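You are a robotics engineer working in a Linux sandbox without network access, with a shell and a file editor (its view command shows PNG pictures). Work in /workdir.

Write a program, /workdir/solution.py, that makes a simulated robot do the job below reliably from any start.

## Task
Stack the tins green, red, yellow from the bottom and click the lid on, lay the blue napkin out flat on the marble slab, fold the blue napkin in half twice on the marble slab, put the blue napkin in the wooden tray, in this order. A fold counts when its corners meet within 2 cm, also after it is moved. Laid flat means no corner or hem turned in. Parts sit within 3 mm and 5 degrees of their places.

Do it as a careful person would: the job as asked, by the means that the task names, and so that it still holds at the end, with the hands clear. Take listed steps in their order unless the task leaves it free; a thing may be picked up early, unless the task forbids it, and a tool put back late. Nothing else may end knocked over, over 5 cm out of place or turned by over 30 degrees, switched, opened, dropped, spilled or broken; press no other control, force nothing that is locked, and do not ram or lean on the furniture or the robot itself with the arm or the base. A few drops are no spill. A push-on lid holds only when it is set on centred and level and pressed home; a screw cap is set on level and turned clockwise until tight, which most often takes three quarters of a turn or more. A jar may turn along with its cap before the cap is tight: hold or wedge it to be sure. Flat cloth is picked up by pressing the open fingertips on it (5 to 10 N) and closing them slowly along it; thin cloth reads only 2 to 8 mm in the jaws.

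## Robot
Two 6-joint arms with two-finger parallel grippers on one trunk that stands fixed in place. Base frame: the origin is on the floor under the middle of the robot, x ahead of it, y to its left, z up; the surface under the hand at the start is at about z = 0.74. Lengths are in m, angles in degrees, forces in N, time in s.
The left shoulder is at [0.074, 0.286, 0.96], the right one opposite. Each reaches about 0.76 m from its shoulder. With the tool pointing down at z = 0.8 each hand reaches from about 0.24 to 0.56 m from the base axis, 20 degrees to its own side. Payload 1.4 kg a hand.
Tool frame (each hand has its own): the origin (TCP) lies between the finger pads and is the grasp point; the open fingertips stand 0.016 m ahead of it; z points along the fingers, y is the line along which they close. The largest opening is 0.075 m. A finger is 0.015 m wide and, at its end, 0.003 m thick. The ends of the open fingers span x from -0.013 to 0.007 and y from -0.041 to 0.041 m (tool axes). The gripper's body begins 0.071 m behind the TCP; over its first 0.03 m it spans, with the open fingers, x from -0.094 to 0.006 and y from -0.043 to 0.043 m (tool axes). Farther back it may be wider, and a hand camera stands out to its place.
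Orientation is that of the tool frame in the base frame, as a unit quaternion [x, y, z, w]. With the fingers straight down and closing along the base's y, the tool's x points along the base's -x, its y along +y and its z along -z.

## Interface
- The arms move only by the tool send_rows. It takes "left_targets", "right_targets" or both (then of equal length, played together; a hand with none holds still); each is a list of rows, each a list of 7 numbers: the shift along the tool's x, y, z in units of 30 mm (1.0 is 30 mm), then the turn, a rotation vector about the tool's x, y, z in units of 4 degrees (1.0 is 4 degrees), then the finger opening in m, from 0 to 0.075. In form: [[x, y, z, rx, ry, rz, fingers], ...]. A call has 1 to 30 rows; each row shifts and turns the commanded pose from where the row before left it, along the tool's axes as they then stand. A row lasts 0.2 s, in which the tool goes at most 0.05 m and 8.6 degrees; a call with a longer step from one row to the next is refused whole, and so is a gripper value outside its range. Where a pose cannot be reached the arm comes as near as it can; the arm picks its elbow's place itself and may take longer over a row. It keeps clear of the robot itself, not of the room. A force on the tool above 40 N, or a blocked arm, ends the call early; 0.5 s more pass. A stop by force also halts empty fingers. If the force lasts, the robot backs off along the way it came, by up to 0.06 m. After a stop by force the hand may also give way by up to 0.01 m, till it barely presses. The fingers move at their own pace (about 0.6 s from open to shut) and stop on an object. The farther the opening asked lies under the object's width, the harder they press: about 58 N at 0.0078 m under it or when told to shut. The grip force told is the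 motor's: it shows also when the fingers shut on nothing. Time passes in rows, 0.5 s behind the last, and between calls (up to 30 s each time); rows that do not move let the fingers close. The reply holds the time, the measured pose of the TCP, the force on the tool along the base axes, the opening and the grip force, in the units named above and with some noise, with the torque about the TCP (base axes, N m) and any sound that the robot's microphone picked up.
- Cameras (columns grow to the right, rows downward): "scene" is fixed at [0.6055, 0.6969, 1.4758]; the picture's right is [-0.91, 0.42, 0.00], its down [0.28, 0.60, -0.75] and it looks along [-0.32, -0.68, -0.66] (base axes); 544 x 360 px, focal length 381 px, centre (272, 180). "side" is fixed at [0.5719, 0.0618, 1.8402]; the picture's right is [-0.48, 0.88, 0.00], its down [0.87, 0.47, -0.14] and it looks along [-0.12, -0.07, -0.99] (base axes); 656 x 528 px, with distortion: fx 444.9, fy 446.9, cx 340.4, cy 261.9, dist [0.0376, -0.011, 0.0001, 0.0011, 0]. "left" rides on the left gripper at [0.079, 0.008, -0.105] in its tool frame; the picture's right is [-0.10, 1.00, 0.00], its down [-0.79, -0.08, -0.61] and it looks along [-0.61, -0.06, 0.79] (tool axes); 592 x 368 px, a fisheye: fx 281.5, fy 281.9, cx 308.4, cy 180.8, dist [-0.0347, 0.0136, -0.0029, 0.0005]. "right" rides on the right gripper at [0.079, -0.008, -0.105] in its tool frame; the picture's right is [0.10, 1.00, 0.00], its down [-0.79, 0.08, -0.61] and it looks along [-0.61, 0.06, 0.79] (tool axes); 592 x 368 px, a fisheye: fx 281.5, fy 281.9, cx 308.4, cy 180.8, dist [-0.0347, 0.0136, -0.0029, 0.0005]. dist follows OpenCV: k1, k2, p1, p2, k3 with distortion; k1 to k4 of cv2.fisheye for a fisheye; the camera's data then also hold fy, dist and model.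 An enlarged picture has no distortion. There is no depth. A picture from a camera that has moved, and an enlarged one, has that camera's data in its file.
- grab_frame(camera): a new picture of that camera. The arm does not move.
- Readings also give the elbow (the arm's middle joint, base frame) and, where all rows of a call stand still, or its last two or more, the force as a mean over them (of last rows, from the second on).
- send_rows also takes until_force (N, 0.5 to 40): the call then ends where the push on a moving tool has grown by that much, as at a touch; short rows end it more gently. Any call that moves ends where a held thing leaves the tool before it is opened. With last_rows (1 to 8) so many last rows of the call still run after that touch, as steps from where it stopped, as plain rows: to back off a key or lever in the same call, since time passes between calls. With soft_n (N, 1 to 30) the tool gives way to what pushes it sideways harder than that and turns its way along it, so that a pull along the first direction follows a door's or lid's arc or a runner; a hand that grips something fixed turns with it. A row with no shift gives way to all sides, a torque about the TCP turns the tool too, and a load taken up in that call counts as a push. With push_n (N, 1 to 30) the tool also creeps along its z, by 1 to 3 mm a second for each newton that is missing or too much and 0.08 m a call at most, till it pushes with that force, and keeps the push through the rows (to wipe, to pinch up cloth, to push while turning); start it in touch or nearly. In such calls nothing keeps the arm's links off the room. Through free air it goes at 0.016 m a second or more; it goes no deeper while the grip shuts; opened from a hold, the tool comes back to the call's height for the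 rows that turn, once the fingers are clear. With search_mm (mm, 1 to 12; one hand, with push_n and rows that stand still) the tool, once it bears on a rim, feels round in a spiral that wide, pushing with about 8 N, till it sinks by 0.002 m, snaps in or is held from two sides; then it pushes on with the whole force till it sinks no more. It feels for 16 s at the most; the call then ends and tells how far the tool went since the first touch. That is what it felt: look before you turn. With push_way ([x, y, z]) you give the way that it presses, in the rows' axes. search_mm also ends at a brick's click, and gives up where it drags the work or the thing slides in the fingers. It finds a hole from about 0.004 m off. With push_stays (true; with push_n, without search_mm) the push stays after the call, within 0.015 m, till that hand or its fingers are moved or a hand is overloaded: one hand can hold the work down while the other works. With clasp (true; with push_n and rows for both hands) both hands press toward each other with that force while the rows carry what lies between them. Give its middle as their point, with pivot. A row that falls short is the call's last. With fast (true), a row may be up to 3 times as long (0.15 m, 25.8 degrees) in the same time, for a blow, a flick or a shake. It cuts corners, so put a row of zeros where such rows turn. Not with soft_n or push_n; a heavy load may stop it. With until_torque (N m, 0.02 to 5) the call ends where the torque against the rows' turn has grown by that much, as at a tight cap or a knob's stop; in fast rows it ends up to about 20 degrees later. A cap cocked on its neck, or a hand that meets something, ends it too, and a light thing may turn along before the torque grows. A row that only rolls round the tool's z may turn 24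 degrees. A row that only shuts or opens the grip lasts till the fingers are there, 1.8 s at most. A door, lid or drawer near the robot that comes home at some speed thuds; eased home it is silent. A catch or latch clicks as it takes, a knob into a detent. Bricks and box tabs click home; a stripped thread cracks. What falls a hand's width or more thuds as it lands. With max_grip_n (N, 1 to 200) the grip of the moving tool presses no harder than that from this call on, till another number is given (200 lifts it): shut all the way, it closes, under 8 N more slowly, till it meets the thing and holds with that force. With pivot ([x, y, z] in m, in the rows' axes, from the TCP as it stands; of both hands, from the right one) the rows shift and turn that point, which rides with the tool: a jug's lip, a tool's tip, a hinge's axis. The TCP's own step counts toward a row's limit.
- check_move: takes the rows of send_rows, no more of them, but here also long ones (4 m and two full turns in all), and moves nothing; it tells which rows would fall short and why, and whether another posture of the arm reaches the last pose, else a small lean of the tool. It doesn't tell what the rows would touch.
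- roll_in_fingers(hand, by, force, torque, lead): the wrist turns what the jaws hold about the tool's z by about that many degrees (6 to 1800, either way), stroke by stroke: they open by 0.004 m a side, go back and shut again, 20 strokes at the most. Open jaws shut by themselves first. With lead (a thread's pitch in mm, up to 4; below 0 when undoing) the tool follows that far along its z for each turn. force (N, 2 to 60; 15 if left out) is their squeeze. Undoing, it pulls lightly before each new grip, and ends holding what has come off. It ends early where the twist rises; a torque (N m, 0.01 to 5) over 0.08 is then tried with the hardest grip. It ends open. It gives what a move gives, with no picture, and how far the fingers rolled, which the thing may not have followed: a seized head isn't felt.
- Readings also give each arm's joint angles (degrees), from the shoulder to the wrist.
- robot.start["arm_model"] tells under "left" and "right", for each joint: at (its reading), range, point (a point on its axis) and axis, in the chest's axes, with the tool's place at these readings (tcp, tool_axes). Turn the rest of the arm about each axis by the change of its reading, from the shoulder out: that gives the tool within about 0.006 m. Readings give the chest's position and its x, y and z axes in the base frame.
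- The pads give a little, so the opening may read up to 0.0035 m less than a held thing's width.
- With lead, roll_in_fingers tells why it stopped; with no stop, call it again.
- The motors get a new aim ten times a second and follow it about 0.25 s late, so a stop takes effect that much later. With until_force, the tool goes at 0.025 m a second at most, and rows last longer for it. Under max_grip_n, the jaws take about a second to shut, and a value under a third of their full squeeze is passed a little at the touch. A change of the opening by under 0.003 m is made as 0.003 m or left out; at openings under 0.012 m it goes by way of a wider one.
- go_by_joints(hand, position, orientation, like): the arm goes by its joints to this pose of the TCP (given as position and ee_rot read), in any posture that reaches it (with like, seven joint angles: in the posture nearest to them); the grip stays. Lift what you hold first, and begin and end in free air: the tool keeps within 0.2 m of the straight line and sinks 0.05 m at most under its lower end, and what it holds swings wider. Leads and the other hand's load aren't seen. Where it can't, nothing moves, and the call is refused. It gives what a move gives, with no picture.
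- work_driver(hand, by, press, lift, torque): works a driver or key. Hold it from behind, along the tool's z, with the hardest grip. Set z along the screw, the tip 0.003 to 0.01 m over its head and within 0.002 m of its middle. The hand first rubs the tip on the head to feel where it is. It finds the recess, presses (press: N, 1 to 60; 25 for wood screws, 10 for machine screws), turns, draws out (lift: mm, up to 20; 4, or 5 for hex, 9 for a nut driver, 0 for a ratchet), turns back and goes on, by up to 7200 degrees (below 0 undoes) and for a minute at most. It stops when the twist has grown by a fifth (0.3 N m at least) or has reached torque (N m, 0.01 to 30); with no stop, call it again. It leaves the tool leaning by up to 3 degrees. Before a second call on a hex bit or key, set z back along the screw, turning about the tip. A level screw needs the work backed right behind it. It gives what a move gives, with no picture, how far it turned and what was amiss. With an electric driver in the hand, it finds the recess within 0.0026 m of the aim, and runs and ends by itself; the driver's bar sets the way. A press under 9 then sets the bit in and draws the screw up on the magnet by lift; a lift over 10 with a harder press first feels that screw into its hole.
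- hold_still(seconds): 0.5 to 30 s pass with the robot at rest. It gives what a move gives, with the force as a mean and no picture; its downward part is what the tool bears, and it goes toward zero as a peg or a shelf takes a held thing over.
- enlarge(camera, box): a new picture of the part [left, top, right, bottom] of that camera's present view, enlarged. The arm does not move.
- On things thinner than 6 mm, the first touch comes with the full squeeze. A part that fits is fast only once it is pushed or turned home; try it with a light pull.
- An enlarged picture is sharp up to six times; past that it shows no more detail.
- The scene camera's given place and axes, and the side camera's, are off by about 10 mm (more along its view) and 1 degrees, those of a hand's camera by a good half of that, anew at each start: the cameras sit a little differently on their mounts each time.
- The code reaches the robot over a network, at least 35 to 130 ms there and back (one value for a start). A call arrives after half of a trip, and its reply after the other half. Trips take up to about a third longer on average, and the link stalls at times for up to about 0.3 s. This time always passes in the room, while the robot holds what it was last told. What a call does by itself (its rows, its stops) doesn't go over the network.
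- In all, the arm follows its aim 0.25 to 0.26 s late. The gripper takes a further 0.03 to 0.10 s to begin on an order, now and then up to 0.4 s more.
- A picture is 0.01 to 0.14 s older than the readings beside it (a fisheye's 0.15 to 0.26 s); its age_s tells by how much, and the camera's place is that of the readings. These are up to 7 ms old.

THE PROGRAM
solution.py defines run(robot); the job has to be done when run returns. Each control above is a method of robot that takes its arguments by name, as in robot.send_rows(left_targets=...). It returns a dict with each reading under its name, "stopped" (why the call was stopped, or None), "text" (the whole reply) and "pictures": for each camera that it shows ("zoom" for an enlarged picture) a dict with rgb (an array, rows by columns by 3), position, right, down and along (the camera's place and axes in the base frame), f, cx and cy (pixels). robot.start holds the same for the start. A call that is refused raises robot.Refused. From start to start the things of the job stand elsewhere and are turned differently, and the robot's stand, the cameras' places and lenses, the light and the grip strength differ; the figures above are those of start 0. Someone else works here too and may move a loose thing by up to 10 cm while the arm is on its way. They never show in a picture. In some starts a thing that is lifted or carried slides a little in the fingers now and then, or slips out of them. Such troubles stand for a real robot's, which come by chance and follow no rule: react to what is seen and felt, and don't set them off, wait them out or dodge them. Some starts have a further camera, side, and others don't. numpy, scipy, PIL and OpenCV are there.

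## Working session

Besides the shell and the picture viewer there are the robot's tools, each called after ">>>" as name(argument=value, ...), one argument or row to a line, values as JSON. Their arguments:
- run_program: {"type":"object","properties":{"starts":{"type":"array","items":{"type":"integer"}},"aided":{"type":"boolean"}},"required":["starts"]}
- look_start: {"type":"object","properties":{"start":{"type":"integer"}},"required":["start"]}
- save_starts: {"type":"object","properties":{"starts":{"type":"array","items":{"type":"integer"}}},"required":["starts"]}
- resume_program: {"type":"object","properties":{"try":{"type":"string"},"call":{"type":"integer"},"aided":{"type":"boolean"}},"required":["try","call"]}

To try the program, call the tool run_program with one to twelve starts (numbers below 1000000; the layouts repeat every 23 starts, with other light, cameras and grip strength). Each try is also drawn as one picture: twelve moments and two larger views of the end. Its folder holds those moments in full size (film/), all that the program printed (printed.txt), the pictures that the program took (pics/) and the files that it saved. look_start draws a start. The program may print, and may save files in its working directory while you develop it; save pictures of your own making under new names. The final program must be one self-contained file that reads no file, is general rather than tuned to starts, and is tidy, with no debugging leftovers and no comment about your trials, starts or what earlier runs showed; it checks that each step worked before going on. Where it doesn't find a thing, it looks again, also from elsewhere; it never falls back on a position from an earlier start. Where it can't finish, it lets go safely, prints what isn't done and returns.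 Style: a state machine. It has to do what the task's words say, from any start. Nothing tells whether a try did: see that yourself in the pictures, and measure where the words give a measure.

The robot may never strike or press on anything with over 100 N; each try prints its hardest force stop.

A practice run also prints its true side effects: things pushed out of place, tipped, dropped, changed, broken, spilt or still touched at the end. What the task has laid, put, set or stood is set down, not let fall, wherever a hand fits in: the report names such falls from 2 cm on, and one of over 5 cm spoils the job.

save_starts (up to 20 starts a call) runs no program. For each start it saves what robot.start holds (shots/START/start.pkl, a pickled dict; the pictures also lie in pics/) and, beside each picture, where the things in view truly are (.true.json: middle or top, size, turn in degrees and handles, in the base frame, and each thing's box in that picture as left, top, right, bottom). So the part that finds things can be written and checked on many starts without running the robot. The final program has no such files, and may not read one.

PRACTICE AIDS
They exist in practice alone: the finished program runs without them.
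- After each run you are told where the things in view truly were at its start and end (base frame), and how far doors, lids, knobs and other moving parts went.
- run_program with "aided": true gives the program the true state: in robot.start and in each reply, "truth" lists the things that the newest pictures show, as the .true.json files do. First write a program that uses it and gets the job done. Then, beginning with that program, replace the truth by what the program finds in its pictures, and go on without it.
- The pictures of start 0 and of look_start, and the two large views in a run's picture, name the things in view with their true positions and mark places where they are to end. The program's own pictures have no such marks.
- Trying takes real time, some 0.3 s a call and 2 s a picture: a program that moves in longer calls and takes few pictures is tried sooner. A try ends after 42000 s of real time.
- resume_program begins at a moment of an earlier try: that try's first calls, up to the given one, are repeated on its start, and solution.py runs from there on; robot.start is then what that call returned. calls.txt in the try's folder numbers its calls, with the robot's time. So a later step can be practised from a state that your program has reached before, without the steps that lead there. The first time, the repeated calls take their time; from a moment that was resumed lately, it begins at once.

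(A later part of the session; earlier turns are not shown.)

```bash
cd /workdir && cat src/e_napkin.py
```

```text
def within_reach(middle, sides, reach):
    """Draws a point between the hands towards the robot till neither hand is farther than reach from its arm's foot."""
    limits = [arm.chain.foot[0] + np.sqrt(reach ** 2 - (middle + side - arm.chain.foot)[1] ** 2) for arm, side in sides.items()]
    return np.r_[min(middle[0], *limits), middle[1:]]


class Napkin:
    """The napkin: how it lies, and how it is spread, folded and put away."""

    def __init__(self, rig):
        self.rig, self.hands = rig, ClothHands(rig)
        self.cloth, self.swatches = None, []

    @property
    def bench(self):
        """The near middle of the place, in reach of both arms, where the napkin is spread."""
        x, y, z = self.rig.slab.centre
        return np.array([max(x - 0.13, 0.29), y - 0.12, z])

    def lane(self):
        """Where the middle of the doubled napkin belongs: easy to lay out and to fold again."""
        x, y, z = self.rig.slab.centre
        return np.array([np.clip(0.385, x - 0.09, x + 0.02), y, z])

    # ------------------------------------------------------------ looking

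    def ground(self, centre, reach):
        plan = Plan(centre, reach, 0.001)
        plan.points = self.rig.on_surface(plan.points)
        return plan

    def observe(self, centre, radius=0.21):
        """Looks with a free hand till all of the napkin has been seen, but for the end that the right hand may hold."""
        rig, holders, views = self.rig, self.hands.holders, []
        arm = rig.left if holders else rig.nearer(centre)
        if not holders:
            rig.rest(rig.other(arm))
        hidden = disc(centre, radius)
        while len(hidden) > 3 and len(views) < 4:
            views.append(rig.go_look(arm, rig.on_surface(np.r_[hidden, ring(centre, radius)])))
            for top, width in (post for name, post in rig.posts.items() if name == "lid"):
                views[-1].cover(np.r_[ring(top, width + 0.004), ring(rig.on_surface(top), width + 0.004)])
            self.cloth = Cloth(self.ground(centre, 0.3), views)
            centre, hidden = self.cloth.centre, self.cloth.hidden
            if holders:
                hidden = hidden[hidden[:, 1] > self.cloth.outline[:, 1].max() - 0.15]

    def search(self):
        """Finds the napkin where it was last seen, or else round the slab."""
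        slab = self.rig.slab.centre
        zones = [slab + [0.1, -0.32, 0], slab, self.bench + 0.2 * AHEAD, slab + [0.1, 0.3, 0], slab + [0, -0.55, 0]]
        for zone in zones if self.cloth is None else [self.cloth.centre, *zones]:
            with contextlib.suppress(Setback):
                return self.observe(zone)
        raise Setback("the napkin is nowhere in sight")

    def locate_tray(self):
        """Finds the tray where it was last seen, or else round the slab."""
        rig = self.rig
        zones = [rig.slab.centre + [x, y, 0] for x, y in ((0.1, 0.32), (0.2, 0.3), (0, 0.36), (0.1, -0.32))]
        for zone in zones if rig.tray is None else [rig.tray.centre, *zones]:
            zone = at_height(zone, rig.table + TRAY_HEIGHT)
            for _ in range(2):
                view = rig.go_look(rig.nearer(zone), disc(zone, 0.19))
                score, tray = find_tray(view, zone)
                if score > 0.55 and view.shows(tray.outline(4)).mean() > 0.8:
                    rig.tray = tray
                    return
                zone = tray.centre if score > 0.3 else zone
        raise Setback("the wooden tray is not in sight")

    def shows_near_hem(self):
        right, left = self.cloth.near_hem()
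        return 0.26 < norm(left - right) < 0.335 and self.cloth.share > 0.45

    def has_shape(self, depth, width, slack):
        """Whether the napkin is a rectangle of these measures, with no hem or corner in by more than a slack."""
        corners = self.cloth.corners
        sides = np.roll(corners, -1, 0) - corners
        border = (corners + np.linspace(0, 1, 12)[:, None, None] * sides).reshape(-1, 3)
        lacks = [depth, width] * 2 - norm(sides)
        return lacks.min() > -0.03 and max(lacks.max(), self.cloth.gaps(border).max()) < slack

    def is_nearly_flat(self):
        return self.cloth.share > 0.85 and self.has_shape(NAPKIN_SIDE, NAPKIN_SIDE, 0.07)

    def is_flat(self):
        return self.has_shape(0.307, 0.307, 0.011) and self.cloth.share > 0.995

    def is_halved(self):
        return self.has_shape(0.154, 0.311, 0.025)

    def lies_at(self, place):
        """Whether the napkin is wholly on the slab, and about at a place."""
        return self.rig.slab.beyond(self.cloth.outline).max() < 0.004 and norm(level(self.cloth.centre - place)) < 0.05

    def is_quartered(self):
        return self.has_shape(0.154, 0.154, 0.025)

    def is_folded(self):
        return self.is_halved() or self.is_quartered()

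    def is_in_tray(self):
        return self.rig.tray.beyond(self.cloth.outline).max() < 0

    # ------------------------------------------------------------ spreading

    def best_bite(self, arm, costs, keenness):
        """The bite at the point of the outline where these costs and those of the pinch are least."""
        cloth = self.cloth
        costs = costs + 30 * np.maximum(arm.distance(cloth.outline) - 0.6, 0)
        options = [(costs[i], Bite(cloth.outline[i], cloth.inward[i], keenness)) for i in np.argsort(costs)[:80:4]]
        return min(options, key=lambda option: option[0] + self.hands.plan_pinches({arm: option[1]})[1])[1]

    def corner_bite(self, arm):
        """A bite on a hem beside what looks most like a free corner."""
        cloth = self.cloth
        merits = 3 * cloth.cornerness + 8 * norm(cloth.outline - cloth.centre)
        tips = merits == ndimage.maximum_filter1d(merits, 21, mode="wrap")
        merits = merits[tips] + self.rig.random.normal(0, 0.3, tips.sum())
        costs = (50 * np.abs(cdist(cloth.outline, cloth.outline[tips]) - 0.03) - merits).min(1)
        return self.best_bite(arm, costs - cloth.hemness, 0.7)

    def take_corner(self, arm):
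        """Takes hold near a corner; of a folded napkin it takes the top layer alone, so that the folds fall open."""
        if self.is_folded():
            corner, legs = self.cloth.corners[1], legs_of(self.cloth.corners)[1]
            point = corner + self.rig.random.uniform(0.036, 0.044) * legs.sum(0)
            self.hands.gather({arm: Bite.astride(point, legs[0], 0.042, 3.0)}, 6, 0.009)
        else:
            self.hands.pinch({arm: self.corner_bite(arm)})

    def is_in_reach(self):
        return self.rig.right.distance(self.cloth.corners[1] if self.is_folded() else self.cloth.outline).min() < 0.62

    def fetch(self):
        """Brings the napkin into the right arm's reach."""
        arm = self.rig.left
        self.rig.rest(self.rig.right)
        self.take_corner(arm)
        self.hands.carry({arm: [arm.tip + 0.15 * UP, self.rig.slab.centre + 0.36 * UP, self.bench + [0.08, 0, 0.04]]})
        self.hands.release([arm])

    def draw_out(self):
        """Lets the napkin hang from the right hand and drags it out to the right, so that a corner trails."""
        rig, arm, slab = self.rig, self.rig.right, self.rig.slab.centre
        start = np.array([self.bench[0] + 0.06, min(slab[1] + 0.13, 0.19), slab[2] + 0.42])
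        end = rig.on_surface(start - 0.52 * LEFT) + 0.03 * UP
        rig.rest(rig.left)
        self.take_corner(arm)
        self.hands.carry({arm: [arm.tip + 0.15 * UP, at_height((arm.tip + start) / 2, start[2] - 0.01), *drape(start, end)]})
        self.observe(end + 0.31 * LEFT, 0.15)

    def stretch(self):
        """Takes a hem well up from the trailing corner with the left hand and lays the napkin away, folded askew."""
        rig, cloth = self.rig, self.cloth
        spokes = norm(cloth.outline - cloth.outline[norm(cloth.outline - rig.right.tip).argmax()])
        self.hands.pinch({rig.left: self.best_bite(rig.left, 25 * np.abs(spokes - 0.13) - 1.5 * cloth.hemness, 1.0)})
        span = norm(rig.left.tip - rig.right.tip) + 0.02
        sides = {rig.left: span / 2 * LEFT, rig.right: -span / 2 * LEFT}
        end = within_reach(self.bench + 0.28 * AHEAD + 0.04 * UP, sides, 0.7)
        way = drape(self.bench + 0.27 * UP, end)
        self.hands.carry({arm: [arm.tip + 0.12 * UP, *way + side] for arm, side in sides.items()})
        self.hands.release(sides)
        self.observe(end + [-0.1, 0.04, 0], 0.23)

    def put_down(self):
        """Lowers whatever the hands still hold onto the bench and lets go."""
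        hands = self.hands
        hands.holders = [arm for arm in hands.holders if hands.holds_cloth(arm)]
        if hands.holders:
            try:
                middle = np.mean([arm.tip for arm in hands.holders], axis=0)
                if middle[2] > self.bench[2] + 0.07:
                    for arm in set(self.rig.arms) - set(hands.holders):
                        self.rig.rest(arm)
                    hands.carry({arm: [arm.tip - middle + self.bench + [0.12, 0, 0.04]] for arm in hands.holders})
            finally:
                hands.release(hands.holders)

    # ------------------------------------------------------------ laying flat

    def take_near_hem(self, goal):
        """Pinches the near hem with both hands; returns their offsets from its middle once it runs across, and the twist to that."""
        rig = self.rig
        right, left = self.cloth.near_hem()
        along = unit(level(left - right))
        inward, twist = np.cross(along, UP), np.pi / 2 - bearing(along)
        plans = []
        for insets in itertools.product((0.038, 0.052, 0.066), repeat=2):
            bites = {rig.left: Bite(left - insets[0] * along, inward), rig.right: Bite(right + insets[1] * along, inward)}
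            sides = {arm: (bite.edge - (left + right) / 2) @ along * LEFT for arm, bite in bites.items()}
            for arm, side in sides.items():
                bites[arm].later = self.hands.overturn(arm, goal + side, twist)
            plans.append((self.hands.plan_pinches(bites)[1] + 20 * sum(insets), bites, sides))
        _, bites, sides = min(plans, key=lambda plan: plan[0])
        self.hands.pinch(bites)
        return sides, twist

    def lay_flat(self):
        """Lets the napkin hang by its near hem beyond the slab and draws it out towards the robot."""
        slab = self.rig.slab.centre
        end = slab - (NAPKIN_SIDE / 2 - 0.03) * AHEAD + 0.028 * UP
        taut = (NAPKIN_SIDE + 0.015) / norm(np.subtract(*self.cloth.near_hem()))
        sides, twist = self.take_near_hem(end)
        top = within_reach(slab + 0.26 * AHEAD + 0.31 * UP, sides, 0.74)
        way = np.array([top, *drape(top - 0.05 * UP, end + 0.03 * AHEAD), end])
        self.hands.carry({arm: [arm.tip + 0.14 * UP, *way + taut * side] for arm, side in sides.items()}, twist, 0.9, 0.04)
        self.hands.release(sides)
        self.observe(slab, 0.23)

    def slide_to(self, place, square, force=6):
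        """Slides the napkin to a place and sets its sides along those of a square."""
        near_right, far_right, far_left, near_left = self.cloth.corners
        middle = self.cloth.corners.mean(0)
        twist = wrap(square.yaw - bearing(far_right + far_left - near_right - near_left), np.pi / 2)
        self.hands.slide(middle, place, twist, bearing(place - middle), np.array([0.02, 0, 0.05, -0.05]) * self.cloth.share, force)
        self.observe(place, norm(far_left - middle) + 0.015)

    def worst_flaw(self):
        """Where the napkin falls shortest of its square: that spot of the outline, the side's outward direction, and by how much."""
        cloth = self.cloth
        sides = np.roll(cloth.box, -1, 0) - cloth.box
        border = cloth.box[:, None] + np.linspace(0.02, 0.98, 25)[:, None] * sides[:, None]
        gaps = cloth.gaps(border.reshape(-1, 3)).reshape(4, -1) + np.maximum(0.305 - np.roll(norm(sides), 1), 0)[:, None]
        side = (gaps.max(1) + 2 * gaps.mean(1) + self.rig.random.normal([0, 0.002, -0.004, 0], 0.002)).argmax()
        spot = cloth.outline[norm(cloth.outline - border[side, gaps[side].argmax()]).argmin()]
        return spot, unit(np.cross(sides[side], UP)), gaps[side].max()

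    def scrape(self):
        """Slides the worst side off a free edge of the slab and back, so that the edge turns out what is tucked under."""
        slab, (_, side, gap) = self.rig.slab, self.worst_flaw()
        outward = max(slab.outward([0, 2, 3]), key=lambda way: way @ (side + 0.3 * AHEAD))
        twist = wrap(bearing(outward) - bearing(side))
        beyond = slab.centre + min(0.065 + max(1.7 * gap, 0.04), 0.17) * outward - 0.025 * abs(twist) * LEFT
        self.hands.slide(self.cloth.corners.mean(0), beyond, twist, bearing(side), [0, 0.05, -0.05, 0.1, -0.1])
        self.hands.slide(beyond, slab.centre, 0.0, bearing(slab.centre - beyond), [0.1, 0.05, 0, -0.05, -0.1])
        self.observe(slab.centre, 0.23)

    def sweep(self):
        """Brushes outward over the worst flaw, to turn out what lies folded on top."""
        spot, _, gap = self.worst_flaw()
        inward = unit(self.cloth.inward[norm(self.cloth.outline - spot) < 0.015].sum(0))
        self.hands.sweep(self.rig.nearer(spot), spot + min(gap + 0.025, 0.055) * inward, -inward)
        self.observe(self.cloth.centre, 0.23)

    # ------------------------------------------------------------ folding

    def find_corner(self, swatch, index):
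        """Looks down on one of the outline's corners; returns where the top layer has the corner that a swatch shows."""
        rig, corners = self.rig, self.cloth.corners
        guess, legs = corners[index] + 0.006 * UP, legs_of(corners)[index]
        arm = rig.nearer(guess)
        rig.rest(rig.other(arm))
        view = rig.go_look(arm, disc(guess + 0.02 * legs.sum(0), 0.08))
        found, fit = swatch.find([view], guess + 0.005 * legs.sum(0), legs, 15, 0)
        return at_height(found if fit > 0.5 else guess, corners[index, 2])

    def fold_once(self):
        """Lifts the napkin by its middle line and lays the hanging halves out together; returns by how much their corners miss."""
        rig, hands, corners = self.rig, self.hands, self.cloth.corners
        self.swatches = [Swatch(self.cloth.views, *corner) for corner in zip(corners, legs_of(corners))]
        middle, along = corners.mean(0), unit(corners[2:].sum(0) - corners[:2].sum(0))
        sides = {rig.left: 0.139 * LEFT, rig.right: -0.139 * LEFT}
        top = self.lane + [0.19, 0, 0.16]
        rise = np.array([at_height(0.6 * middle + 0.4 * top, top[2] - 0.01), top])
        descent = np.r_[drape(top - 0.02 * UP, self.lane + [-0.06 + PP['drag1'], 0, 0.015], 1.1), [self.lane + [-0.06, 0, 0.013]]]
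        hands.gather({arm: Bite.astride(middle + 0.97 * side[1] * along, np.cross(along, UP), PP['w1']) for arm, side in sides.items()}, 7)
        hands.carry({arm: [arm.tip + 0.05 * UP, *rise + side] for arm, side in sides.items()}, np.pi / 2 - bearing(along))
        hands.carry({arm: descent + side for arm, side in sides.items()}, 0.0, PP['lean1'])
        hands.release(sides)
        self.observe(self.lane, 0.2)
        return max(norm(self.find_corner(self.swatches[index], index) - self.cloth.corners[index]) for index in (1, 2))

    def fold_twice(self):
        """Does the same to the doubled napkin with one hand, whose wide pinch takes up both layers."""
        rig, hands, corners = self.rig, self.hands, self.cloth.corners
        middle, along = corners.mean(0), unit(corners[2:].sum(0) - corners[:2].sum(0))
        twist, top = np.pi / 2 - bearing(along), self.lane + [0, -0.14, 0.16]
        rise = [middle + 0.05 * UP, at_height(0.6 * middle + 0.4 * top, top[2] - 0.01), top]
        descent = drape(top - 0.02 * UP, self.lane + [0, 0.09, 0.02], 1.1)
        arm = rig.nearer(self.lane + 0.13 * LEFT)
        hands.gather({arm: Bite.astride(middle + PP['off2'] * np.cross(along, UP), along, JAW_OPEN)}, PP['f2'], PP['lift2'])
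        hands.carry({arm: rise}, twist, rigour=100)
        hands.carry({arm: descent}, 0.0, 0.7, rigour=100)
        hands.release([arm])
        self.observe(self.lane + 0.04 * LEFT, 0.13)
        return norm(self.find_corner(self.swatches[2], 1) - self.cloth.corners[1])

    # ------------------------------------------------------------ putting away

    @property
    def trayward(self):
        """The direction along the tray's sides that leads from the slab into it."""
        return max(self.rig.tray.outward(np.arange(4)), key=lambda out: out @ (self.rig.tray.centre - self.rig.slab.centre))

    def line_up(self):
        """Slides the packet to where the slab lies straight before the tray."""
        slab, tray = self.rig.slab, self.rig.tray
        place = tray.centre - (self.trayward @ (tray.centre - slab.centre) - 0.06) * self.trayward
        self.slide_to(slab.centre + np.clip(level(place - slab.centre), -0.11, 0.11), tray, 10)

    def put_away(self):
        """Pinches the packet across its last fold and draws it over the rim, that fold first."""
        rig, tray = self.rig, self.rig.tray
        arm, corners, onward = rig.nearer(tray.centre), self.cloth.corners, self.trayward
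        edge = max((corners + np.roll(corners, 1, 0)) / 2, key=lambda middle: middle @ onward)
        spoke = edge - corners.mean(0)
        twist = wrap(bearing(onward) - bearing(spoke))
        end = at_height(tray.centre + (norm(spoke) - 0.008) * onward, rig.table + TRAY_FLOOR + 0.01)
        way = end + np.array([[-0.26, 0.025], [-0.2, 0.045], [-0.14, 0.055], [-0.09, 0.05], [-0.045, 0.035], [0, 0]]) @ [onward, UP]
        way = way[(way - edge) @ onward >= min((end - edge) @ onward, 0)]
        bite = Bite(edge, -unit(spoke), 20.0, 0.022 + 0.003 * (self.hands.misses % 3), np.radians(8),
                    self.hands.stiff_carry(arm, way, yawed(twist)))
        self.hands.pinch({arm: bite})
        self.hands.carry({arm: [arm.tip + 0.02 * UP + 0.01 * onward, *way]}, twist, 0.0, 0.015, 100)
        self.hands.release([arm])
        self.observe(tray.centre, 0.16)
```

```bash
cd /workdir && cat src/c_rig.py src/f_job.py
```

```text
# ---------------------------------------------------------------- the arms

# Balls that wrap the hand: x, y, z from the shut fingertips, the share of the opening that adds to y, and the radius.
HAND_BALLS = np.array([[x, side * y, z, side / 2, radius]
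                       for x, y, z, radius in [(-0.003, 0.001, -0.012, 0.012), (-0.014, 0.003, -0.042, 0.021),
                                               (-0.015, 0.008, -0.078, 0.025), (-0.07, 0.008, -0.078, 0.025)]
                       for side in (-1, 1)] + [[0.083, 0, -0.128, 0, 0.025], [-0.044, 0, -0.11, 0, 0.05]])
ARM_RADII = np.r_[HAND_BALLS[:, 4], 0.045, 0.045, 0.05, 0.045, 0.045, 0.055, 0.045, 0.045, 0.055]
NO_ARM = np.zeros((len(ARM_RADII), 3))
OPEN_FINGERTIPS = np.array([[0.0064, -0.039, -0.001], [0.0064, 0.039, -0.001]])
FINGER_SHAPE = np.array([[0.009, -0.002, 0.002], [0.009, 0.006, 0.002], [-0.008, -0.002, 0.002],
                         [-0.06, -0.002, -0.085], [0.004, -0.002, -0.085], [0.004, 0.03, -0.085]])
PALM_SHAPE = np.array(list(itertools.product((-0.094, 0.008), (-0.046, 0.046), (-0.08, -0.117))))


def arms_apart(balls, others):
    squares = np.sum(balls ** 2, -1)[..., None] + np.sum(others ** 2, -1)[..., None, :] - 2 * balls @ np.swapaxes(others, -1, -2)
    return (np.sqrt(np.abs(squares)) - ARM_RADII[:, None] - ARM_RADII).min((-1, -2))


class Arm:
    """One arm: its readings, what it was last told, and how its true pose differs from the read one."""

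    # Spreads of the calibrated errors: joint zeros, sag per N m, the camera's mount and the arm's.
    SPREAD = np.r_[np.radians([0.6, 0.6, 0.6, 3, 2.5, 3]), np.radians([0.01, 0.04, 0.04, 0.3, 0.3, 0.3]),
                   [0.008] * 3, np.radians([0.5] * 3), [0.004] * 3, np.radians([0.3, 1.0, 0.1])]
    SAG = np.radians([0, 0.14, 0, 0.35, 0.7, 0])
    PLAY = np.radians(0.12)

    def __init__(self, name, start):
        self.name = name
        chest = pose(np.array(start["chest axes"]).T, start["chest position"])
        self.chain = Chain(start["arm_model"][name], chest)
        self.lens = View(start["pictures"][name])
        self.mount = inverse(self.chain.tool) @ self.lens.frame
        self.errors = np.zeros(len(self.SPREAD))
        self.play = np.zeros(6)
        self.balance = np.ones(3, np.float32)
        self.read(start)
        self.aim = self.angles
        self.jaw = self.opening

    def read(self, reply):
        axes = Rotation.from_quat(reply[self.name + "_ee_rot"]).as_matrix()
        self.angles = self.chain.solve(pose(axes, reply[self.name + "_position"] + TIP_AHEAD * axes[:, 2]))[0]
        self.opening = float(np.clip(reply[self.name + "_opening"], 0, JAW_OPEN))
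        self.squeeze = reply[self.name + "_finger_force"]
        self.force = np.array(reply.get(self.name + "_mean force", reply[self.name + "_wrist_force"]))

    def _bend(self, angles, errors):
        """True minus read joint angles."""
        hand = self.chain.forward(angles) @ np.array([-0.04, 0, -0.12, 1])
        return errors[:6] + (self.SAG + errors[6:12]) * self.chain.torques(angles, hand[..., :3], -10 * UP)

    def _stand(self, errors):
        """How the whole arm is displaced; the readings are about right in the home posture."""
        home = self.chain.forward(self.chain.home + self._bend(self.chain.home, errors))
        return shifted(small_pose(errors[18:]), self.chain.tool[:3, 3]) @ pose(np.eye(3), -home[:3, 3])

    def true_pose(self, angles, errors=None, play=None):
        errors = self.errors if errors is None else errors
        bent = angles + self._bend(angles, errors) + (self.play if play is None else play)
        return self._stand(errors) @ self.chain.forward(bent)

    def camera_in_hand(self, errors=None):
        errors = self.errors if errors is None else errors
        return self.mount @ small_pose(errors[12:18])

    def solve(self, target):
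        """The joint readings at which the hand truly has a pose, and the degrees of room there."""
        angles, room = self.chain.solve(inverse(self._stand(self.errors)) @ target)
        angles = angles - self._bend(angles, self.errors) - self.play
        return angles, np.minimum(self.chain.solve(self.chain.forward(angles))[1], room + 2)

    @property
    def pose(self):
        return self.true_pose(self.angles)

    @property
    def tip(self):
        return self.pose[:3, 3]

    def shifted_aims(self, shifts):
        return self.solve(shifted(self.true_pose(self.aim), shifts))[0]

    def rows(self, track, openings):
        """The rows for send_rows that lead through a list of joint aims."""
        poses = self.chain.forward(track) @ pose(np.eye(3), -TIP_AHEAD * UP)
        steps = inverse(poses[:-1]) @ poses[1:]
        return np.c_[steps[:, :3, 3] / 0.03, np.degrees(rotvec_of(steps[:, :3, :3])) / 4, np.broadcast_to(openings, len(steps))]

    def outward(self, point):
        return bearing(point - self.chain.foot)

    def distance(self, point):
        return norm(level(point - self.chain.foot))

    def balls(self, angles, opening=None):
        """The middles of balls with ARM_RADII that wrap the arm, from the fingertips to the shoulder."""
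        points, axes = self.chain.joints(angles)
        shoulder, elbow, knuckle, wrist = np.moveaxis(points[..., 1:5, :], -2, 0)
        motor = wrist - 0.06 * self.chain.signs[4] * axes[..., 4, :]
        limbs = np.stack([motor, wrist, *np.linspace(knuckle, elbow, 4), *np.linspace(elbow, shoulder, 4)[1:]], -2)
        hand = HAND_BALLS[:, :3] + HAND_BALLS[:, 3:4] * [0, self.opening if opening is None else opening, 0]
        return np.concatenate([apply(self.true_pose(angles), hand), limbs], -2)


class Rig:
    """Both arms with their cameras, and what they have to keep clear of."""

    def __init__(self, robot):
        self.robot = robot
        self.arms = self.left, self.right = [Arm(name, robot.start) for name in HANDS]
        self.slab, self.tray = None, None
        self.posts = {"mast": (2 * UP, 0.04)}
        self.sounds = ""
        self.random = np.random.default_rng(0)

    def other(self, arm):
        return self.right if arm is self.left else self.left

    def nearer(self, point):
        return min(self.arms, key=lambda arm: arm.distance(point))

    @property
    def table(self):
        return TABLE_HEIGHT if self.slab is None else self.slab.centre[2] - SLAB_THICKNESS

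    def on_surface(self, points):
        heights = SLAB_THICKNESS * (self.slab.beyond(level(points)) < 0)
        if self.tray is not None:
            beyond = self.tray.beyond(level(points))
            heights = np.select([beyond < -TRAY_WALL, beyond < 0], [TRAY_FLOOR, TRAY_HEIGHT], heights)
        return at_height(points, self.table + heights)

    # ------------------------------------------------------------ keeping clear

    def clearance(self, arm, angles, opening=JAW_OPEN, ignore=(), other_balls=None):
        """The least distance of the arm from the table, the robot and the upright things in posts."""
        balls, other = arm.balls(angles, opening), self.other(arm)
        others = other.balls(other.angles) if other_balls is None else other_balls
        hand, both_radii = slice(len(HAND_BALLS)), ARM_RADII[:, None] + ARM_RADII
        past_trunk = np.where(LEFT, np.abs(balls), balls) - np.abs(arm.chain.foot) - [0.11, 0.12, -0.05]
        gaps = [(balls[..., 4:, 2] - ARM_RADII[4:]).min(-1) - self.table - TRAY_HEIGHT + 0.004,
                arms_apart(balls, others),
                (norm(balls[..., hand, None, :] - balls[..., None, -3:, :]) - both_radii[hand, -3:]).min((-1, -2)) - 0.015,
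                (norm(np.maximum(past_trunk, 0)) - ARM_RADII)[..., :-3].min(-1)]
        for name, (top, radius) in self.posts.items():
            if name not in ignore:
                beside, above = norm(level(balls - top)) - radius, balls[..., 2] - top[2]
                gaps.append((np.hypot(np.maximum(beside, 0), np.maximum(above, 0)) - ARM_RADII).min(-1))
        return np.min(gaps, axis=0)

    def strain(self, arm, targets, opening, ignore=(), other_balls=None):
        """A cost for poses: small in easy reach, infinite out of reach or too close to something."""
        angles, room = arm.solve(targets)
        clear = self.clearance(arm, angles, opening, ignore, other_balls)
        cost = np.maximum(12 - room, 0) / 12 + np.maximum(0.025 - clear, 0) / 0.025
        return np.where((room > 2) & (clear > 0.004), cost, np.inf)

    @staticmethod
    def cheapest_route(arm, options, costs, start):
        """Picks one pose from each row of options so that costs and joint travel are least; returns poses and cost."""
        totals, previous, choices = np.zeros(1), arm.solve(start)[0][None], []
        for angles, cost in zip(arm.solve(options)[0], costs):
            ways = totals + 10 * cdist(angles, previous, "sqeuclidean")
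            totals, previous = ways.min(1) + cost, angles
            choices.append(ways.argmin(1))
        picks = [totals.argmin()]
        for choice in choices[:0:-1]:
            picks.insert(0, choice[picks[0]])
        return options[np.arange(len(options)), picks], totals.min()

    # ------------------------------------------------------------ moving

    def note(self, reply):
        for arm in self.arms:
            arm.read(reply)
        self.sounds += " ".join(line for line in reply["text"].splitlines() if line.startswith("heard"))

    def wait(self, seconds=0.5):
        self.note(self.robot.hold_still(seconds=seconds))

    def send(self, tracks, jaws=None):
        """Plays one list of joint aims per arm, a row each; a step that is too long for a row is halved."""
        tracks = {arm: np.array([arm.aim, *track]) for arm, track in tracks.items()}
        rows = {arm: arm.rows(track, (jaws or {}).get(arm, arm.jaw)) for arm, track in tracks.items()}
        too_long = np.any([(norm(steps[:, :3]) > 1.63) | (norm(steps[:, 3:6]) > 2.1) for steps in rows.values()], axis=0)
        if too_long.any():
            long = np.flatnonzero(too_long)
            return self.send({arm: np.insert(track[1:], long, (track[long] + track[long + 1]) / 2, 0) for arm, track in tracks.items()},
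                             {arm: np.repeat(steps[:, 6], 1 + too_long) for arm, steps in rows.items()})
        for first in range(0, len(too_long), 30):
            reply = self.robot.send_rows(**{arm.name + "_targets": rows[arm][first:first + 30].tolist() for arm in rows})
            self.note(reply)
            for arm, track in tracks.items():
                arm.aim, arm.jaw = track[:first + 31][-1], rows[arm][:first + 30][-1, 6]
            if reply["stopped"] or "out of reach" in reply["text"]:
                for arm in tracks:
                    arm.aim = arm.angles
                raise Setback(f"the arm was stopped: {reply['stopped'] or 'out of reach'}")

    def swing(self, goals, pace=0.045):
        """Moves arms straight in joint space."""
        count = 1
        while True:
            tracks = {arm: np.linspace(arm.aim, goal, count + 1) for arm, goal in goals.items()}
            steps = [gap(arm.chain.forward(track[:-1]), arm.chain.forward(track[1:])) for arm, track in tracks.items()]
            excess = max(max(way.max() / pace, angle.max() / 8) for way, angle in steps)
            if excess <= 1:
                return self.send({arm: track[1:] for arm, track in tracks.items()})
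            count = int(np.ceil(count * excess))

    def follow(self, routes, pace=0.03):
        """Moves hands together along straight lines through lists of poses; pace is in metres a row."""
        routes = {arm: np.array([arm.true_pose(arm.aim), *route]) for arm, route in routes.items()}
        needs = [np.maximum(way / pace, angle / 7) for way, angle in (gap(r[:-1], r[1:]) for r in routes.values())]
        counts = np.maximum(np.ceil(np.max(needs, axis=0)), 1).astype(int)
        tracks = {}
        for arm, route in routes.items():
            poses = np.concatenate([blend(a, b, np.arange(1, n + 1) / n) for a, b, n in zip(route, route[1:], counts)])
            angles, room = arm.solve(poses)
            if room.min() < -12:
                raise Setback(f"the {arm.name} arm cannot follow its way")
            tracks[arm] = np.clip(angles, *arm.chain.limits.T)
        self.send(tracks)

    def go(self, arm, target, pace=0.03):
        self.follow({arm: [target]}, pace)

    def travel(self, arm, target, opening=JAW_OPEN):
        """Takes an empty hand to a pose, by a detour if something is in the way."""
        goal, widest = arm.solve(target)[0], max(opening, arm.opening)
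        arm.jaw = opening
        need = min(0.025, self.clearance(arm, np.array([arm.angles, goal]), widest).min() - 0.003)
        if self.clearance(arm, np.linspace(arm.angles, goal, 25), widest).min() < need:
            middle = (arm.angles + goal) / 2
            vias = middle + self.random.normal(size=(200, 6)) * np.linspace(0.1, 0.6, 200)[:, None]
            vias, room = arm.chain.solve(arm.chain.forward(vias))
            vias = vias[room > 3]
            ways = np.concatenate([np.linspace(arm.angles, vias, 14), np.linspace(vias, goal, 14)])
            clear = self.clearance(arm, ways, widest).min(0)
            if clear.max() < min(need, 0.003):
                raise Setback(f"no free way for the {arm.name} arm")
            self.swing({arm: vias[np.argmax(np.minimum(clear, need) - 0.002 * norm(vias - middle))]})
        self.swing({arm: goal})

    def settle(self, targets, within=0.001, tries=8):
        """Nudges the aims until the joints' friction and sag no longer keep the hands off their poses."""
        for _ in range(tries):
            aims = {}
            for arm, target in targets.items():
                way, angle = gap(arm.pose, target)
                if way > within or angle > 1.0:
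                    aims[arm] = arm.aim + np.clip(arm.solve(target)[0] - arm.angles, -0.03, 0.03)
            if not aims:
                break
            self.swing(aims)

    def press(self, forces, rows=2, air=0.0):
        """Goes through a gap of air, then shifts the aims so that the soft joints add these forces at the fingertips."""
        tracks = {}
        for arm, force in forces.items():
            touch = arm.shifted_aims(air * unit(force))
            tracks[arm] = np.linspace(touch, touch + arm.chain.torques(arm.angles, arm.tip, force) / JOINT_STIFFNESS, rows + 1)
        self.send(tracks)

    def set_jaws(self, openings):
        self.send({arm: [arm.aim] for arm in openings}, openings)

    def rest_pose(self, arm):
        side = np.sign(arm.chain.foot[1])
        return hand_pose(at_height(arm.chain.foot + 0.27 * heading(0.7 * side), 1.03), 0.7 * side, 0.4)

    def rest(self, arm):
        if gap(arm.pose, self.rest_pose(arm))[0] > 0.03:
            self.travel(arm, self.rest_pose(arm))

    # ------------------------------------------------------------ looking

    def sight(self, arm, poses, points):
        """Which points the camera would see, past its open fingers and the other arm, from hand poses."""
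        cameras = poses @ arm.camera_in_hand()
        local = apply(inverse(cameras), points)
        across, down = np.moveaxis(local[..., :2] / np.maximum(local[..., 2:], 1e-3), -1, 0)
        past_fingers = (down < -0.16 + 0.7 * np.clip(np.abs(across) - 0.35, 0, 0.6)) | ((np.abs(across) < 0.18) & (down < 0.2))
        other = self.other(arm)
        eyes = cameras[..., None, :3, 3]
        balls = other.balls(other.angles) - eyes
        rays = unit(points - eyes)
        along = np.maximum(rays @ np.swapaxes(balls, -1, -2), 0)
        past_arm = (norm(balls)[..., None, :] ** 2 - along ** 2 > ARM_RADII ** 2)[..., 2:].all(-1)
        return past_fingers & past_arm & (np.abs(across) < 1.0) & (down > -1.05)

    def lookouts(self, arm, middle, heights, count=6000):
        """Reachable, clear hand poses around a point, and their joint angles."""
        random = self.random.uniform
        swing = arm.outward(middle) + random(-0.7, 0.7, count)
        tips = at_height(arm.chain.foot + random(0.15, 0.62, (count, 1)) * heading(swing), self.table + random(*heights, count))
        poses = hand_pose(tips, swing + random(-1.8, 1.8, count), random(0, 0.9, count), swing + random(-1.2, 1.2, count))
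        poses = poses[(arm.chain.solve(poses)[1] > 7) & (tips[:, 0] > 0.24) & (np.abs(swing) < 1.2)]
        angles = arm.solve(poses)[0]
        clear = self.clearance(arm, angles) > 0.03
        return poses[clear], angles[clear]

    def go_look(self, arm, points, steepness=1.0, away_from=None):
        """Takes an open hand to where its camera sees the points at about that sine of slope, and returns the view."""
        poses, angles = self.lookouts(arm, points.mean(0), (0.14, 0.45))
        eyes = (poses @ arm.camera_in_hand())[:, :3, 3]
        score = (4 * self.sight(arm, poses, points).mean(1) - 2 * np.abs(unit(eyes[:, None] - points)[..., 2] - steepness).mean(1)
                 - 0.05 * np.abs(angles - arm.angles).max(1))
        if away_from is not None:
            score += 3 * np.minimum(norm(eyes - away_from), 0.2)
        best = np.argsort(-score)[:30]
        direct = self.clearance(arm, np.linspace(arm.angles, angles[best], 12)[2:]).min(0) > 0.025
        for choice in best[np.argsort(-score[best] - 0.3 * direct)][::10]:
            with contextlib.suppress(Setback):
                self.travel(arm, poses[choice])
                return self.look(arm, points)
        raise Setback(f"the {arm.name} arm cannot get to where it would see")

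    def snapshot(self, arm, points):
        """An enlarged picture from a hand's camera that takes in the points, with the robot masked out."""
        self.wait()
        lens = arm.lens
        lens.frame = arm.pose @ arm.camera_in_hand()
        pixels = np.clip(lens.project(points), [60, 0], lens.size - [60, 0])
        low = np.minimum(pixels.min(0), lens.size - 100)
        box = np.r_[low, np.maximum(pixels.max(0), low + [100, 40])]
        view = View(self.robot.enlarge(camera=arm.name, box=[int(v) for v in box])["pictures"]["zoom"], arm.balance)
        view.frame = lens.frame
        view.cover(apply(arm.pose, PALM_SHAPE))
        for side in (-1, 1):
            view.cover(apply(arm.pose, (FINGER_SHAPE + [0, arm.opening / 2, 0]) * [1, side, 1]))
        other = self.other(arm)
        for middle, radius in zip(other.balls(other.angles), ARM_RADII):
            view.cover(middle + ring(0, radius) @ turn_onto(UP, middle - view.eye).T)
        return view

    def register(self, arm, view, spread, doubts):
        """Corrects a view's pose, and the arm's play with it, by the slab's edges; returns those edges."""
        def camera(play):
            return arm.true_pose(arm.angles, play=play) @ arm.camera_in_hand()

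        for doubt in doubts:
            edges = slab_edges(view, self.slab, doubt)
            arm.play = least_squares(lambda play: np.r_[edge_misfit(camera(play), edges, self.slab), play / spread],
                                     np.zeros(6), loss="soft_l1", x_scale=0.01).x
            view.frame = camera(arm.play)
        return edges

    def look(self, arm, points):
        arm.play = np.zeros(6)
        view = self.snapshot(arm, points)
        self.register(arm, view, Arm.PLAY, [0.02])
        return view

    # ------------------------------------------------------------ calibrating

    def locate_slab(self):
        """Finds the slab roughly, from the hands' present places or else from others."""
        for swing in (None, 0.0, -0.6, 0.6):
            if swing is not None:
                self.swing({arm: arm.solve(hand_pose(at_height(arm.chain.foot + 0.27 * heading(swing), 1.0), swing, 0.25))[0]
                            for arm in self.arms})
            cameras = HANDS + ("scene",)
            views = [View(self.robot.grab_frame(camera=name)["pictures"][name]) for name in cameras]
            score, slab = max((find_slab(view) for view in views), key=lambda found: found[0])
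            if score > 0.45:
                self.slab = slab
                return
        raise Setback("the marble slab is not in sight")

    def measure_fingertips(self, arm):
        """Holds the open fingers in front of the slab and returns the rays to their tips."""
        poses, angles = self.lookouts(arm, self.slab.centre, (0.12, 0.2))
        eyes = (poses @ arm.camera_in_hand())[:, None, :3, 3]
        rays = unit(apply(poses, OPEN_FINGERTIPS) - eyes)
        behind = eyes + rays * (self.slab.centre[2] - eyes[..., 2:]) / np.minimum(rays[..., 2:], -0.01)
        order = np.argsort(self.slab.beyond(behind).max(1) + 0.02 * np.abs(angles - arm.angles).max(1))
        for choice in order[:40:10]:
            self.travel(arm, poses[choice])
            tips = apply(arm.pose, OPEN_FINGERTIPS)
            view = self.snapshot(arm, apply(arm.pose, ring(0, 0.058)))
            rays = find_fingertips(view, view.project(tips))
            if rays is not None:
                return rays
        raise Setback(f"the {arm.name} fingertips cannot be made out")

    def sight_slab(self, arm, count=10):
        """Views the slab from postures that differ much; returns joint angles, view and edge rays for each."""
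        outline = self.slab.outline(8)
        poses, angles = self.lookouts(arm, self.slab.centre, (0.12, 0.35))
        seen = self.sight(arm, poses, outline).mean(1)
        good = seen >= min(0.6, np.percentile(seen, 90))
        poses, angles, chosen = poses[good], angles[good], [seen[good].argmax()]
        weights = np.array([2, 2, 1.5, 2, 2, 0.7])
        while len(chosen) < count:
            chosen.append(norm((angles[:, None] - angles[chosen]) * weights).min(1).argmax())
        sightings = []
        while chosen:
            nearest = min(chosen, key=lambda i: np.abs(angles[i] - arm.angles).max())
            chosen.remove(nearest)
            self.travel(arm, poses[nearest])
            view = self.snapshot(arm, Square(self.slab.centre, self.slab.yaw, SLAB_SIDE + 0.08).outline(4))
            edges = self.register(arm, view, 0.06, [0.13, 0.05, 0.012])
            arm.play = np.zeros(6)
            if len(set(edges[:, 0])) >= 3:
                sightings.append((arm.angles, view, edges))
        if len(sightings) < 6:
            raise Setback(f"the {arm.name} camera saw too little of the slab")
        return list(zip(*sightings))

    def calibrate(self):
        """Fits both arms' errors and the slab's place to views of the slab and of the fingertips."""
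        angles, views, edges, tips = {}, {}, {}, {}
        for arm in self.arms:
            self.rest(self.other(arm))
            angles[arm], views[arm], edges[arm] = self.sight_slab(arm)
            tips[arm] = self.measure_fingertips(arm)
        spread = np.r_[0.05, 0.05, 0.003, 0.1, Arm.SPREAD, Arm.SPREAD]

        def unpack(values):
            values = values * spread
            slab = Square(self.slab.centre + values[:3], self.slab.yaw + values[3], SLAB_SIDE)
            return slab, dict(zip(self.arms, values[4:].reshape(2, -1)))

        def cameras(arm, errors):
            return arm.true_pose(np.array(angles[arm]), errors[arm]) @ arm.camera_in_hand(errors[arm])

        def misfit(values):
            slab, errors = unpack(values)
            parts = [values]
            for arm in self.arms:
                rays = unit(apply(inverse(arm.camera_in_hand(errors[arm])), OPEN_FINGERTIPS))
                parts.append((rays - tips[arm]).ravel() / 0.002)
                parts += [edge_misfit(camera, seen, slab) / 2 for camera, seen in zip(cameras(arm, errors), edges[arm])]
            return np.concatenate(parts)

        values = np.zeros(len(spread))
        for doubt in (0.015, 0.006, 0.004):
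            values = least_squares(misfit, values, loss="soft_l1", max_nfev=25, ftol=1e-4).x
            slab, errors = unpack(values)
            for arm in self.arms:
                for view, camera in zip(views[arm], cameras(arm, errors)):
                    view.frame = camera
                edges[arm] = [slab_edges(view, slab, doubt) for view in views[arm]]
        if np.median(np.abs(misfit(values))) > 0.7 or min(sum(map(len, edges[arm])) for arm in self.arms) < 500:
            raise Setback("the views of the slab do not agree")
        self.slab = slab
        for arm in self.arms:
            arm.errors = errors[arm]
            arm.balance = arm.balance * white_balance(views[arm], slab)


# ---------------------------------------------------------------- the job

class Job:
    """The state machine: each state is a method that returns the name of the next one."""

    AFTER_SETBACK = {"calibrate": "calibrate", "find_parts": "find_parts", "move_part": "find_parts"}
    PATIENCE = {"calibrate": 4, "find_parts": 10, "fold_once": 8, "finish": 3}
    REMEDIES = ("scrape", "sweep", "scrape", "sweep", "scrape")

    def __init__(self, robot):
        self.rig = Rig(robot)
        self.tiffin, self.napkin = Tiffin(self.rig), Napkin(self.rig)
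        self.state, self.visits = "calibrate", collections.Counter()
        self.folds, self.layings, self.remedies = 0, 0, 0

    def calibrate(self):
        self.rig.locate_slab()
        self.rig.calibrate()
        return "find_parts"

    def find_parts(self):
        if self.tiffin.next is None:
            return "find_napkin"
        self.tiffin.survey()
        return "move_part"

    def move_part(self):
        self.tiffin.move_next()
        return "move_part" if self.tiffin.next else "find_napkin"

    def find_napkin(self):
        self.napkin.search()
        return self.next_for_napkin()

    def next_for_napkin(self):
        """The state that follows from how the napkin lies; a fold only counts while the napkin keeps its shape."""
        napkin = self.napkin
        if self.folds == 2 and napkin.is_quartered():
            napkin.locate_tray()
            if napkin.is_in_tray():
                return "finish"
            return "tuck_in" if self.rig.tray.beyond(napkin.cloth.centre) < -0.055 else "line_up"
        if self.folds == 1 and napkin.is_halved():
            return "fold_twice" if napkin.lies_at(napkin.lane) else "centre"
        self.folds = 0
        if napkin.is_flat():
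            return "fold_once" if napkin.lies_at(self.rig.slab.centre) else "centre"
        if napkin.is_nearly_flat() and self.remedies < len(self.REMEDIES):
            self.remedies += 1
            return self.REMEDIES[self.remedies - 1]
        if napkin.shows_near_hem() and not napkin.is_folded() and self.layings < 2:
            return "lay_flat"
        return "draw_out" if napkin.is_in_reach() else "fetch"

    def fetch(self):
        self.napkin.fetch()
        return "find_napkin"

    def draw_out(self):
        self.layings, self.remedies = 0, 0
        self.napkin.draw_out()
        return "stretch"

    def stretch(self):
        self.napkin.stretch()
        return self.next_for_napkin()

    def lay_flat(self):
        self.layings, self.remedies = self.layings + 1, 0
        self.napkin.lay_flat()
        return self.next_for_napkin()

    def scrape(self):
        self.napkin.scrape()
        return self.next_for_napkin()

    def sweep(self):
        self.napkin.sweep()
        return self.next_for_napkin()

    def centre(self):
        self.napkin.slide_to(self.napkin.lane if self.folds else self.rig.slab.centre, self.rig.slab)
        return self.next_for_napkin()

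    def fold_once(self):
        self.folds = 1 if self.napkin.fold_once() <= FOLD_TOLERANCE else 0
        return self.next_for_napkin()

    def fold_twice(self):
        self.folds = 2 if self.napkin.fold_twice() <= FOLD_TOLERANCE else 0
        return self.next_for_napkin()

    def line_up(self):
        if self.rig.slab.beyond(self.napkin.cloth.centre) < -0.04:
            self.napkin.line_up()
        return "put_away" if self.napkin.is_quartered() else "find_napkin"

    def put_away(self):
        self.napkin.put_away()
        return self.next_for_napkin()

    def tuck_in(self):
        self.napkin.slide_to(self.rig.tray.centre, self.rig.tray, 10)
        return self.next_for_napkin()

    def finish(self):
        for arm in self.rig.arms:
            self.rig.rest(arm)
        return "done"

    def step(self):
        """Runs one state; after a setback the hands put down what they hold, and the robot looks again."""
        try:
            self.state = getattr(self, self.state)()
        except (Setback, self.rig.robot.Refused) as setback:
            self.report(setback)
            self.state = self.AFTER_SETBACK.get(self.state, "find_napkin")
            with contextlib.suppress(Setback, self.rig.robot.Refused):
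                self.tiffin.put_back()
                self.napkin.put_down()

    def report(self, setback):
        print(f"Setback in {self.state}: {setback}")

    def left_to_do(self):
        stacking = ["click the lid on" if name == "lid" else f"stack the {name} tin" for name in PARTS[len(self.tiffin.stack):]]
        folding = ["lay the napkin flat and fold it", "fold the napkin a second time", "put the napkin in the tray"]
        return stacking + folding[self.folds:]

    def run(self):
        while self.state != "done" and self.visits[self.state] < self.PATIENCE.get(self.state, 30):
            self.visits[self.state] += 1
            self.step()
        if self.state == "done":
            print("The job is done.")
            return
        with contextlib.suppress(Setback, self.rig.robot.Refused):
            self.finish()
        print("Not done: " + "; ".join(self.left_to_do()) + ".")


def run(robot):
    Job(robot).run()
```

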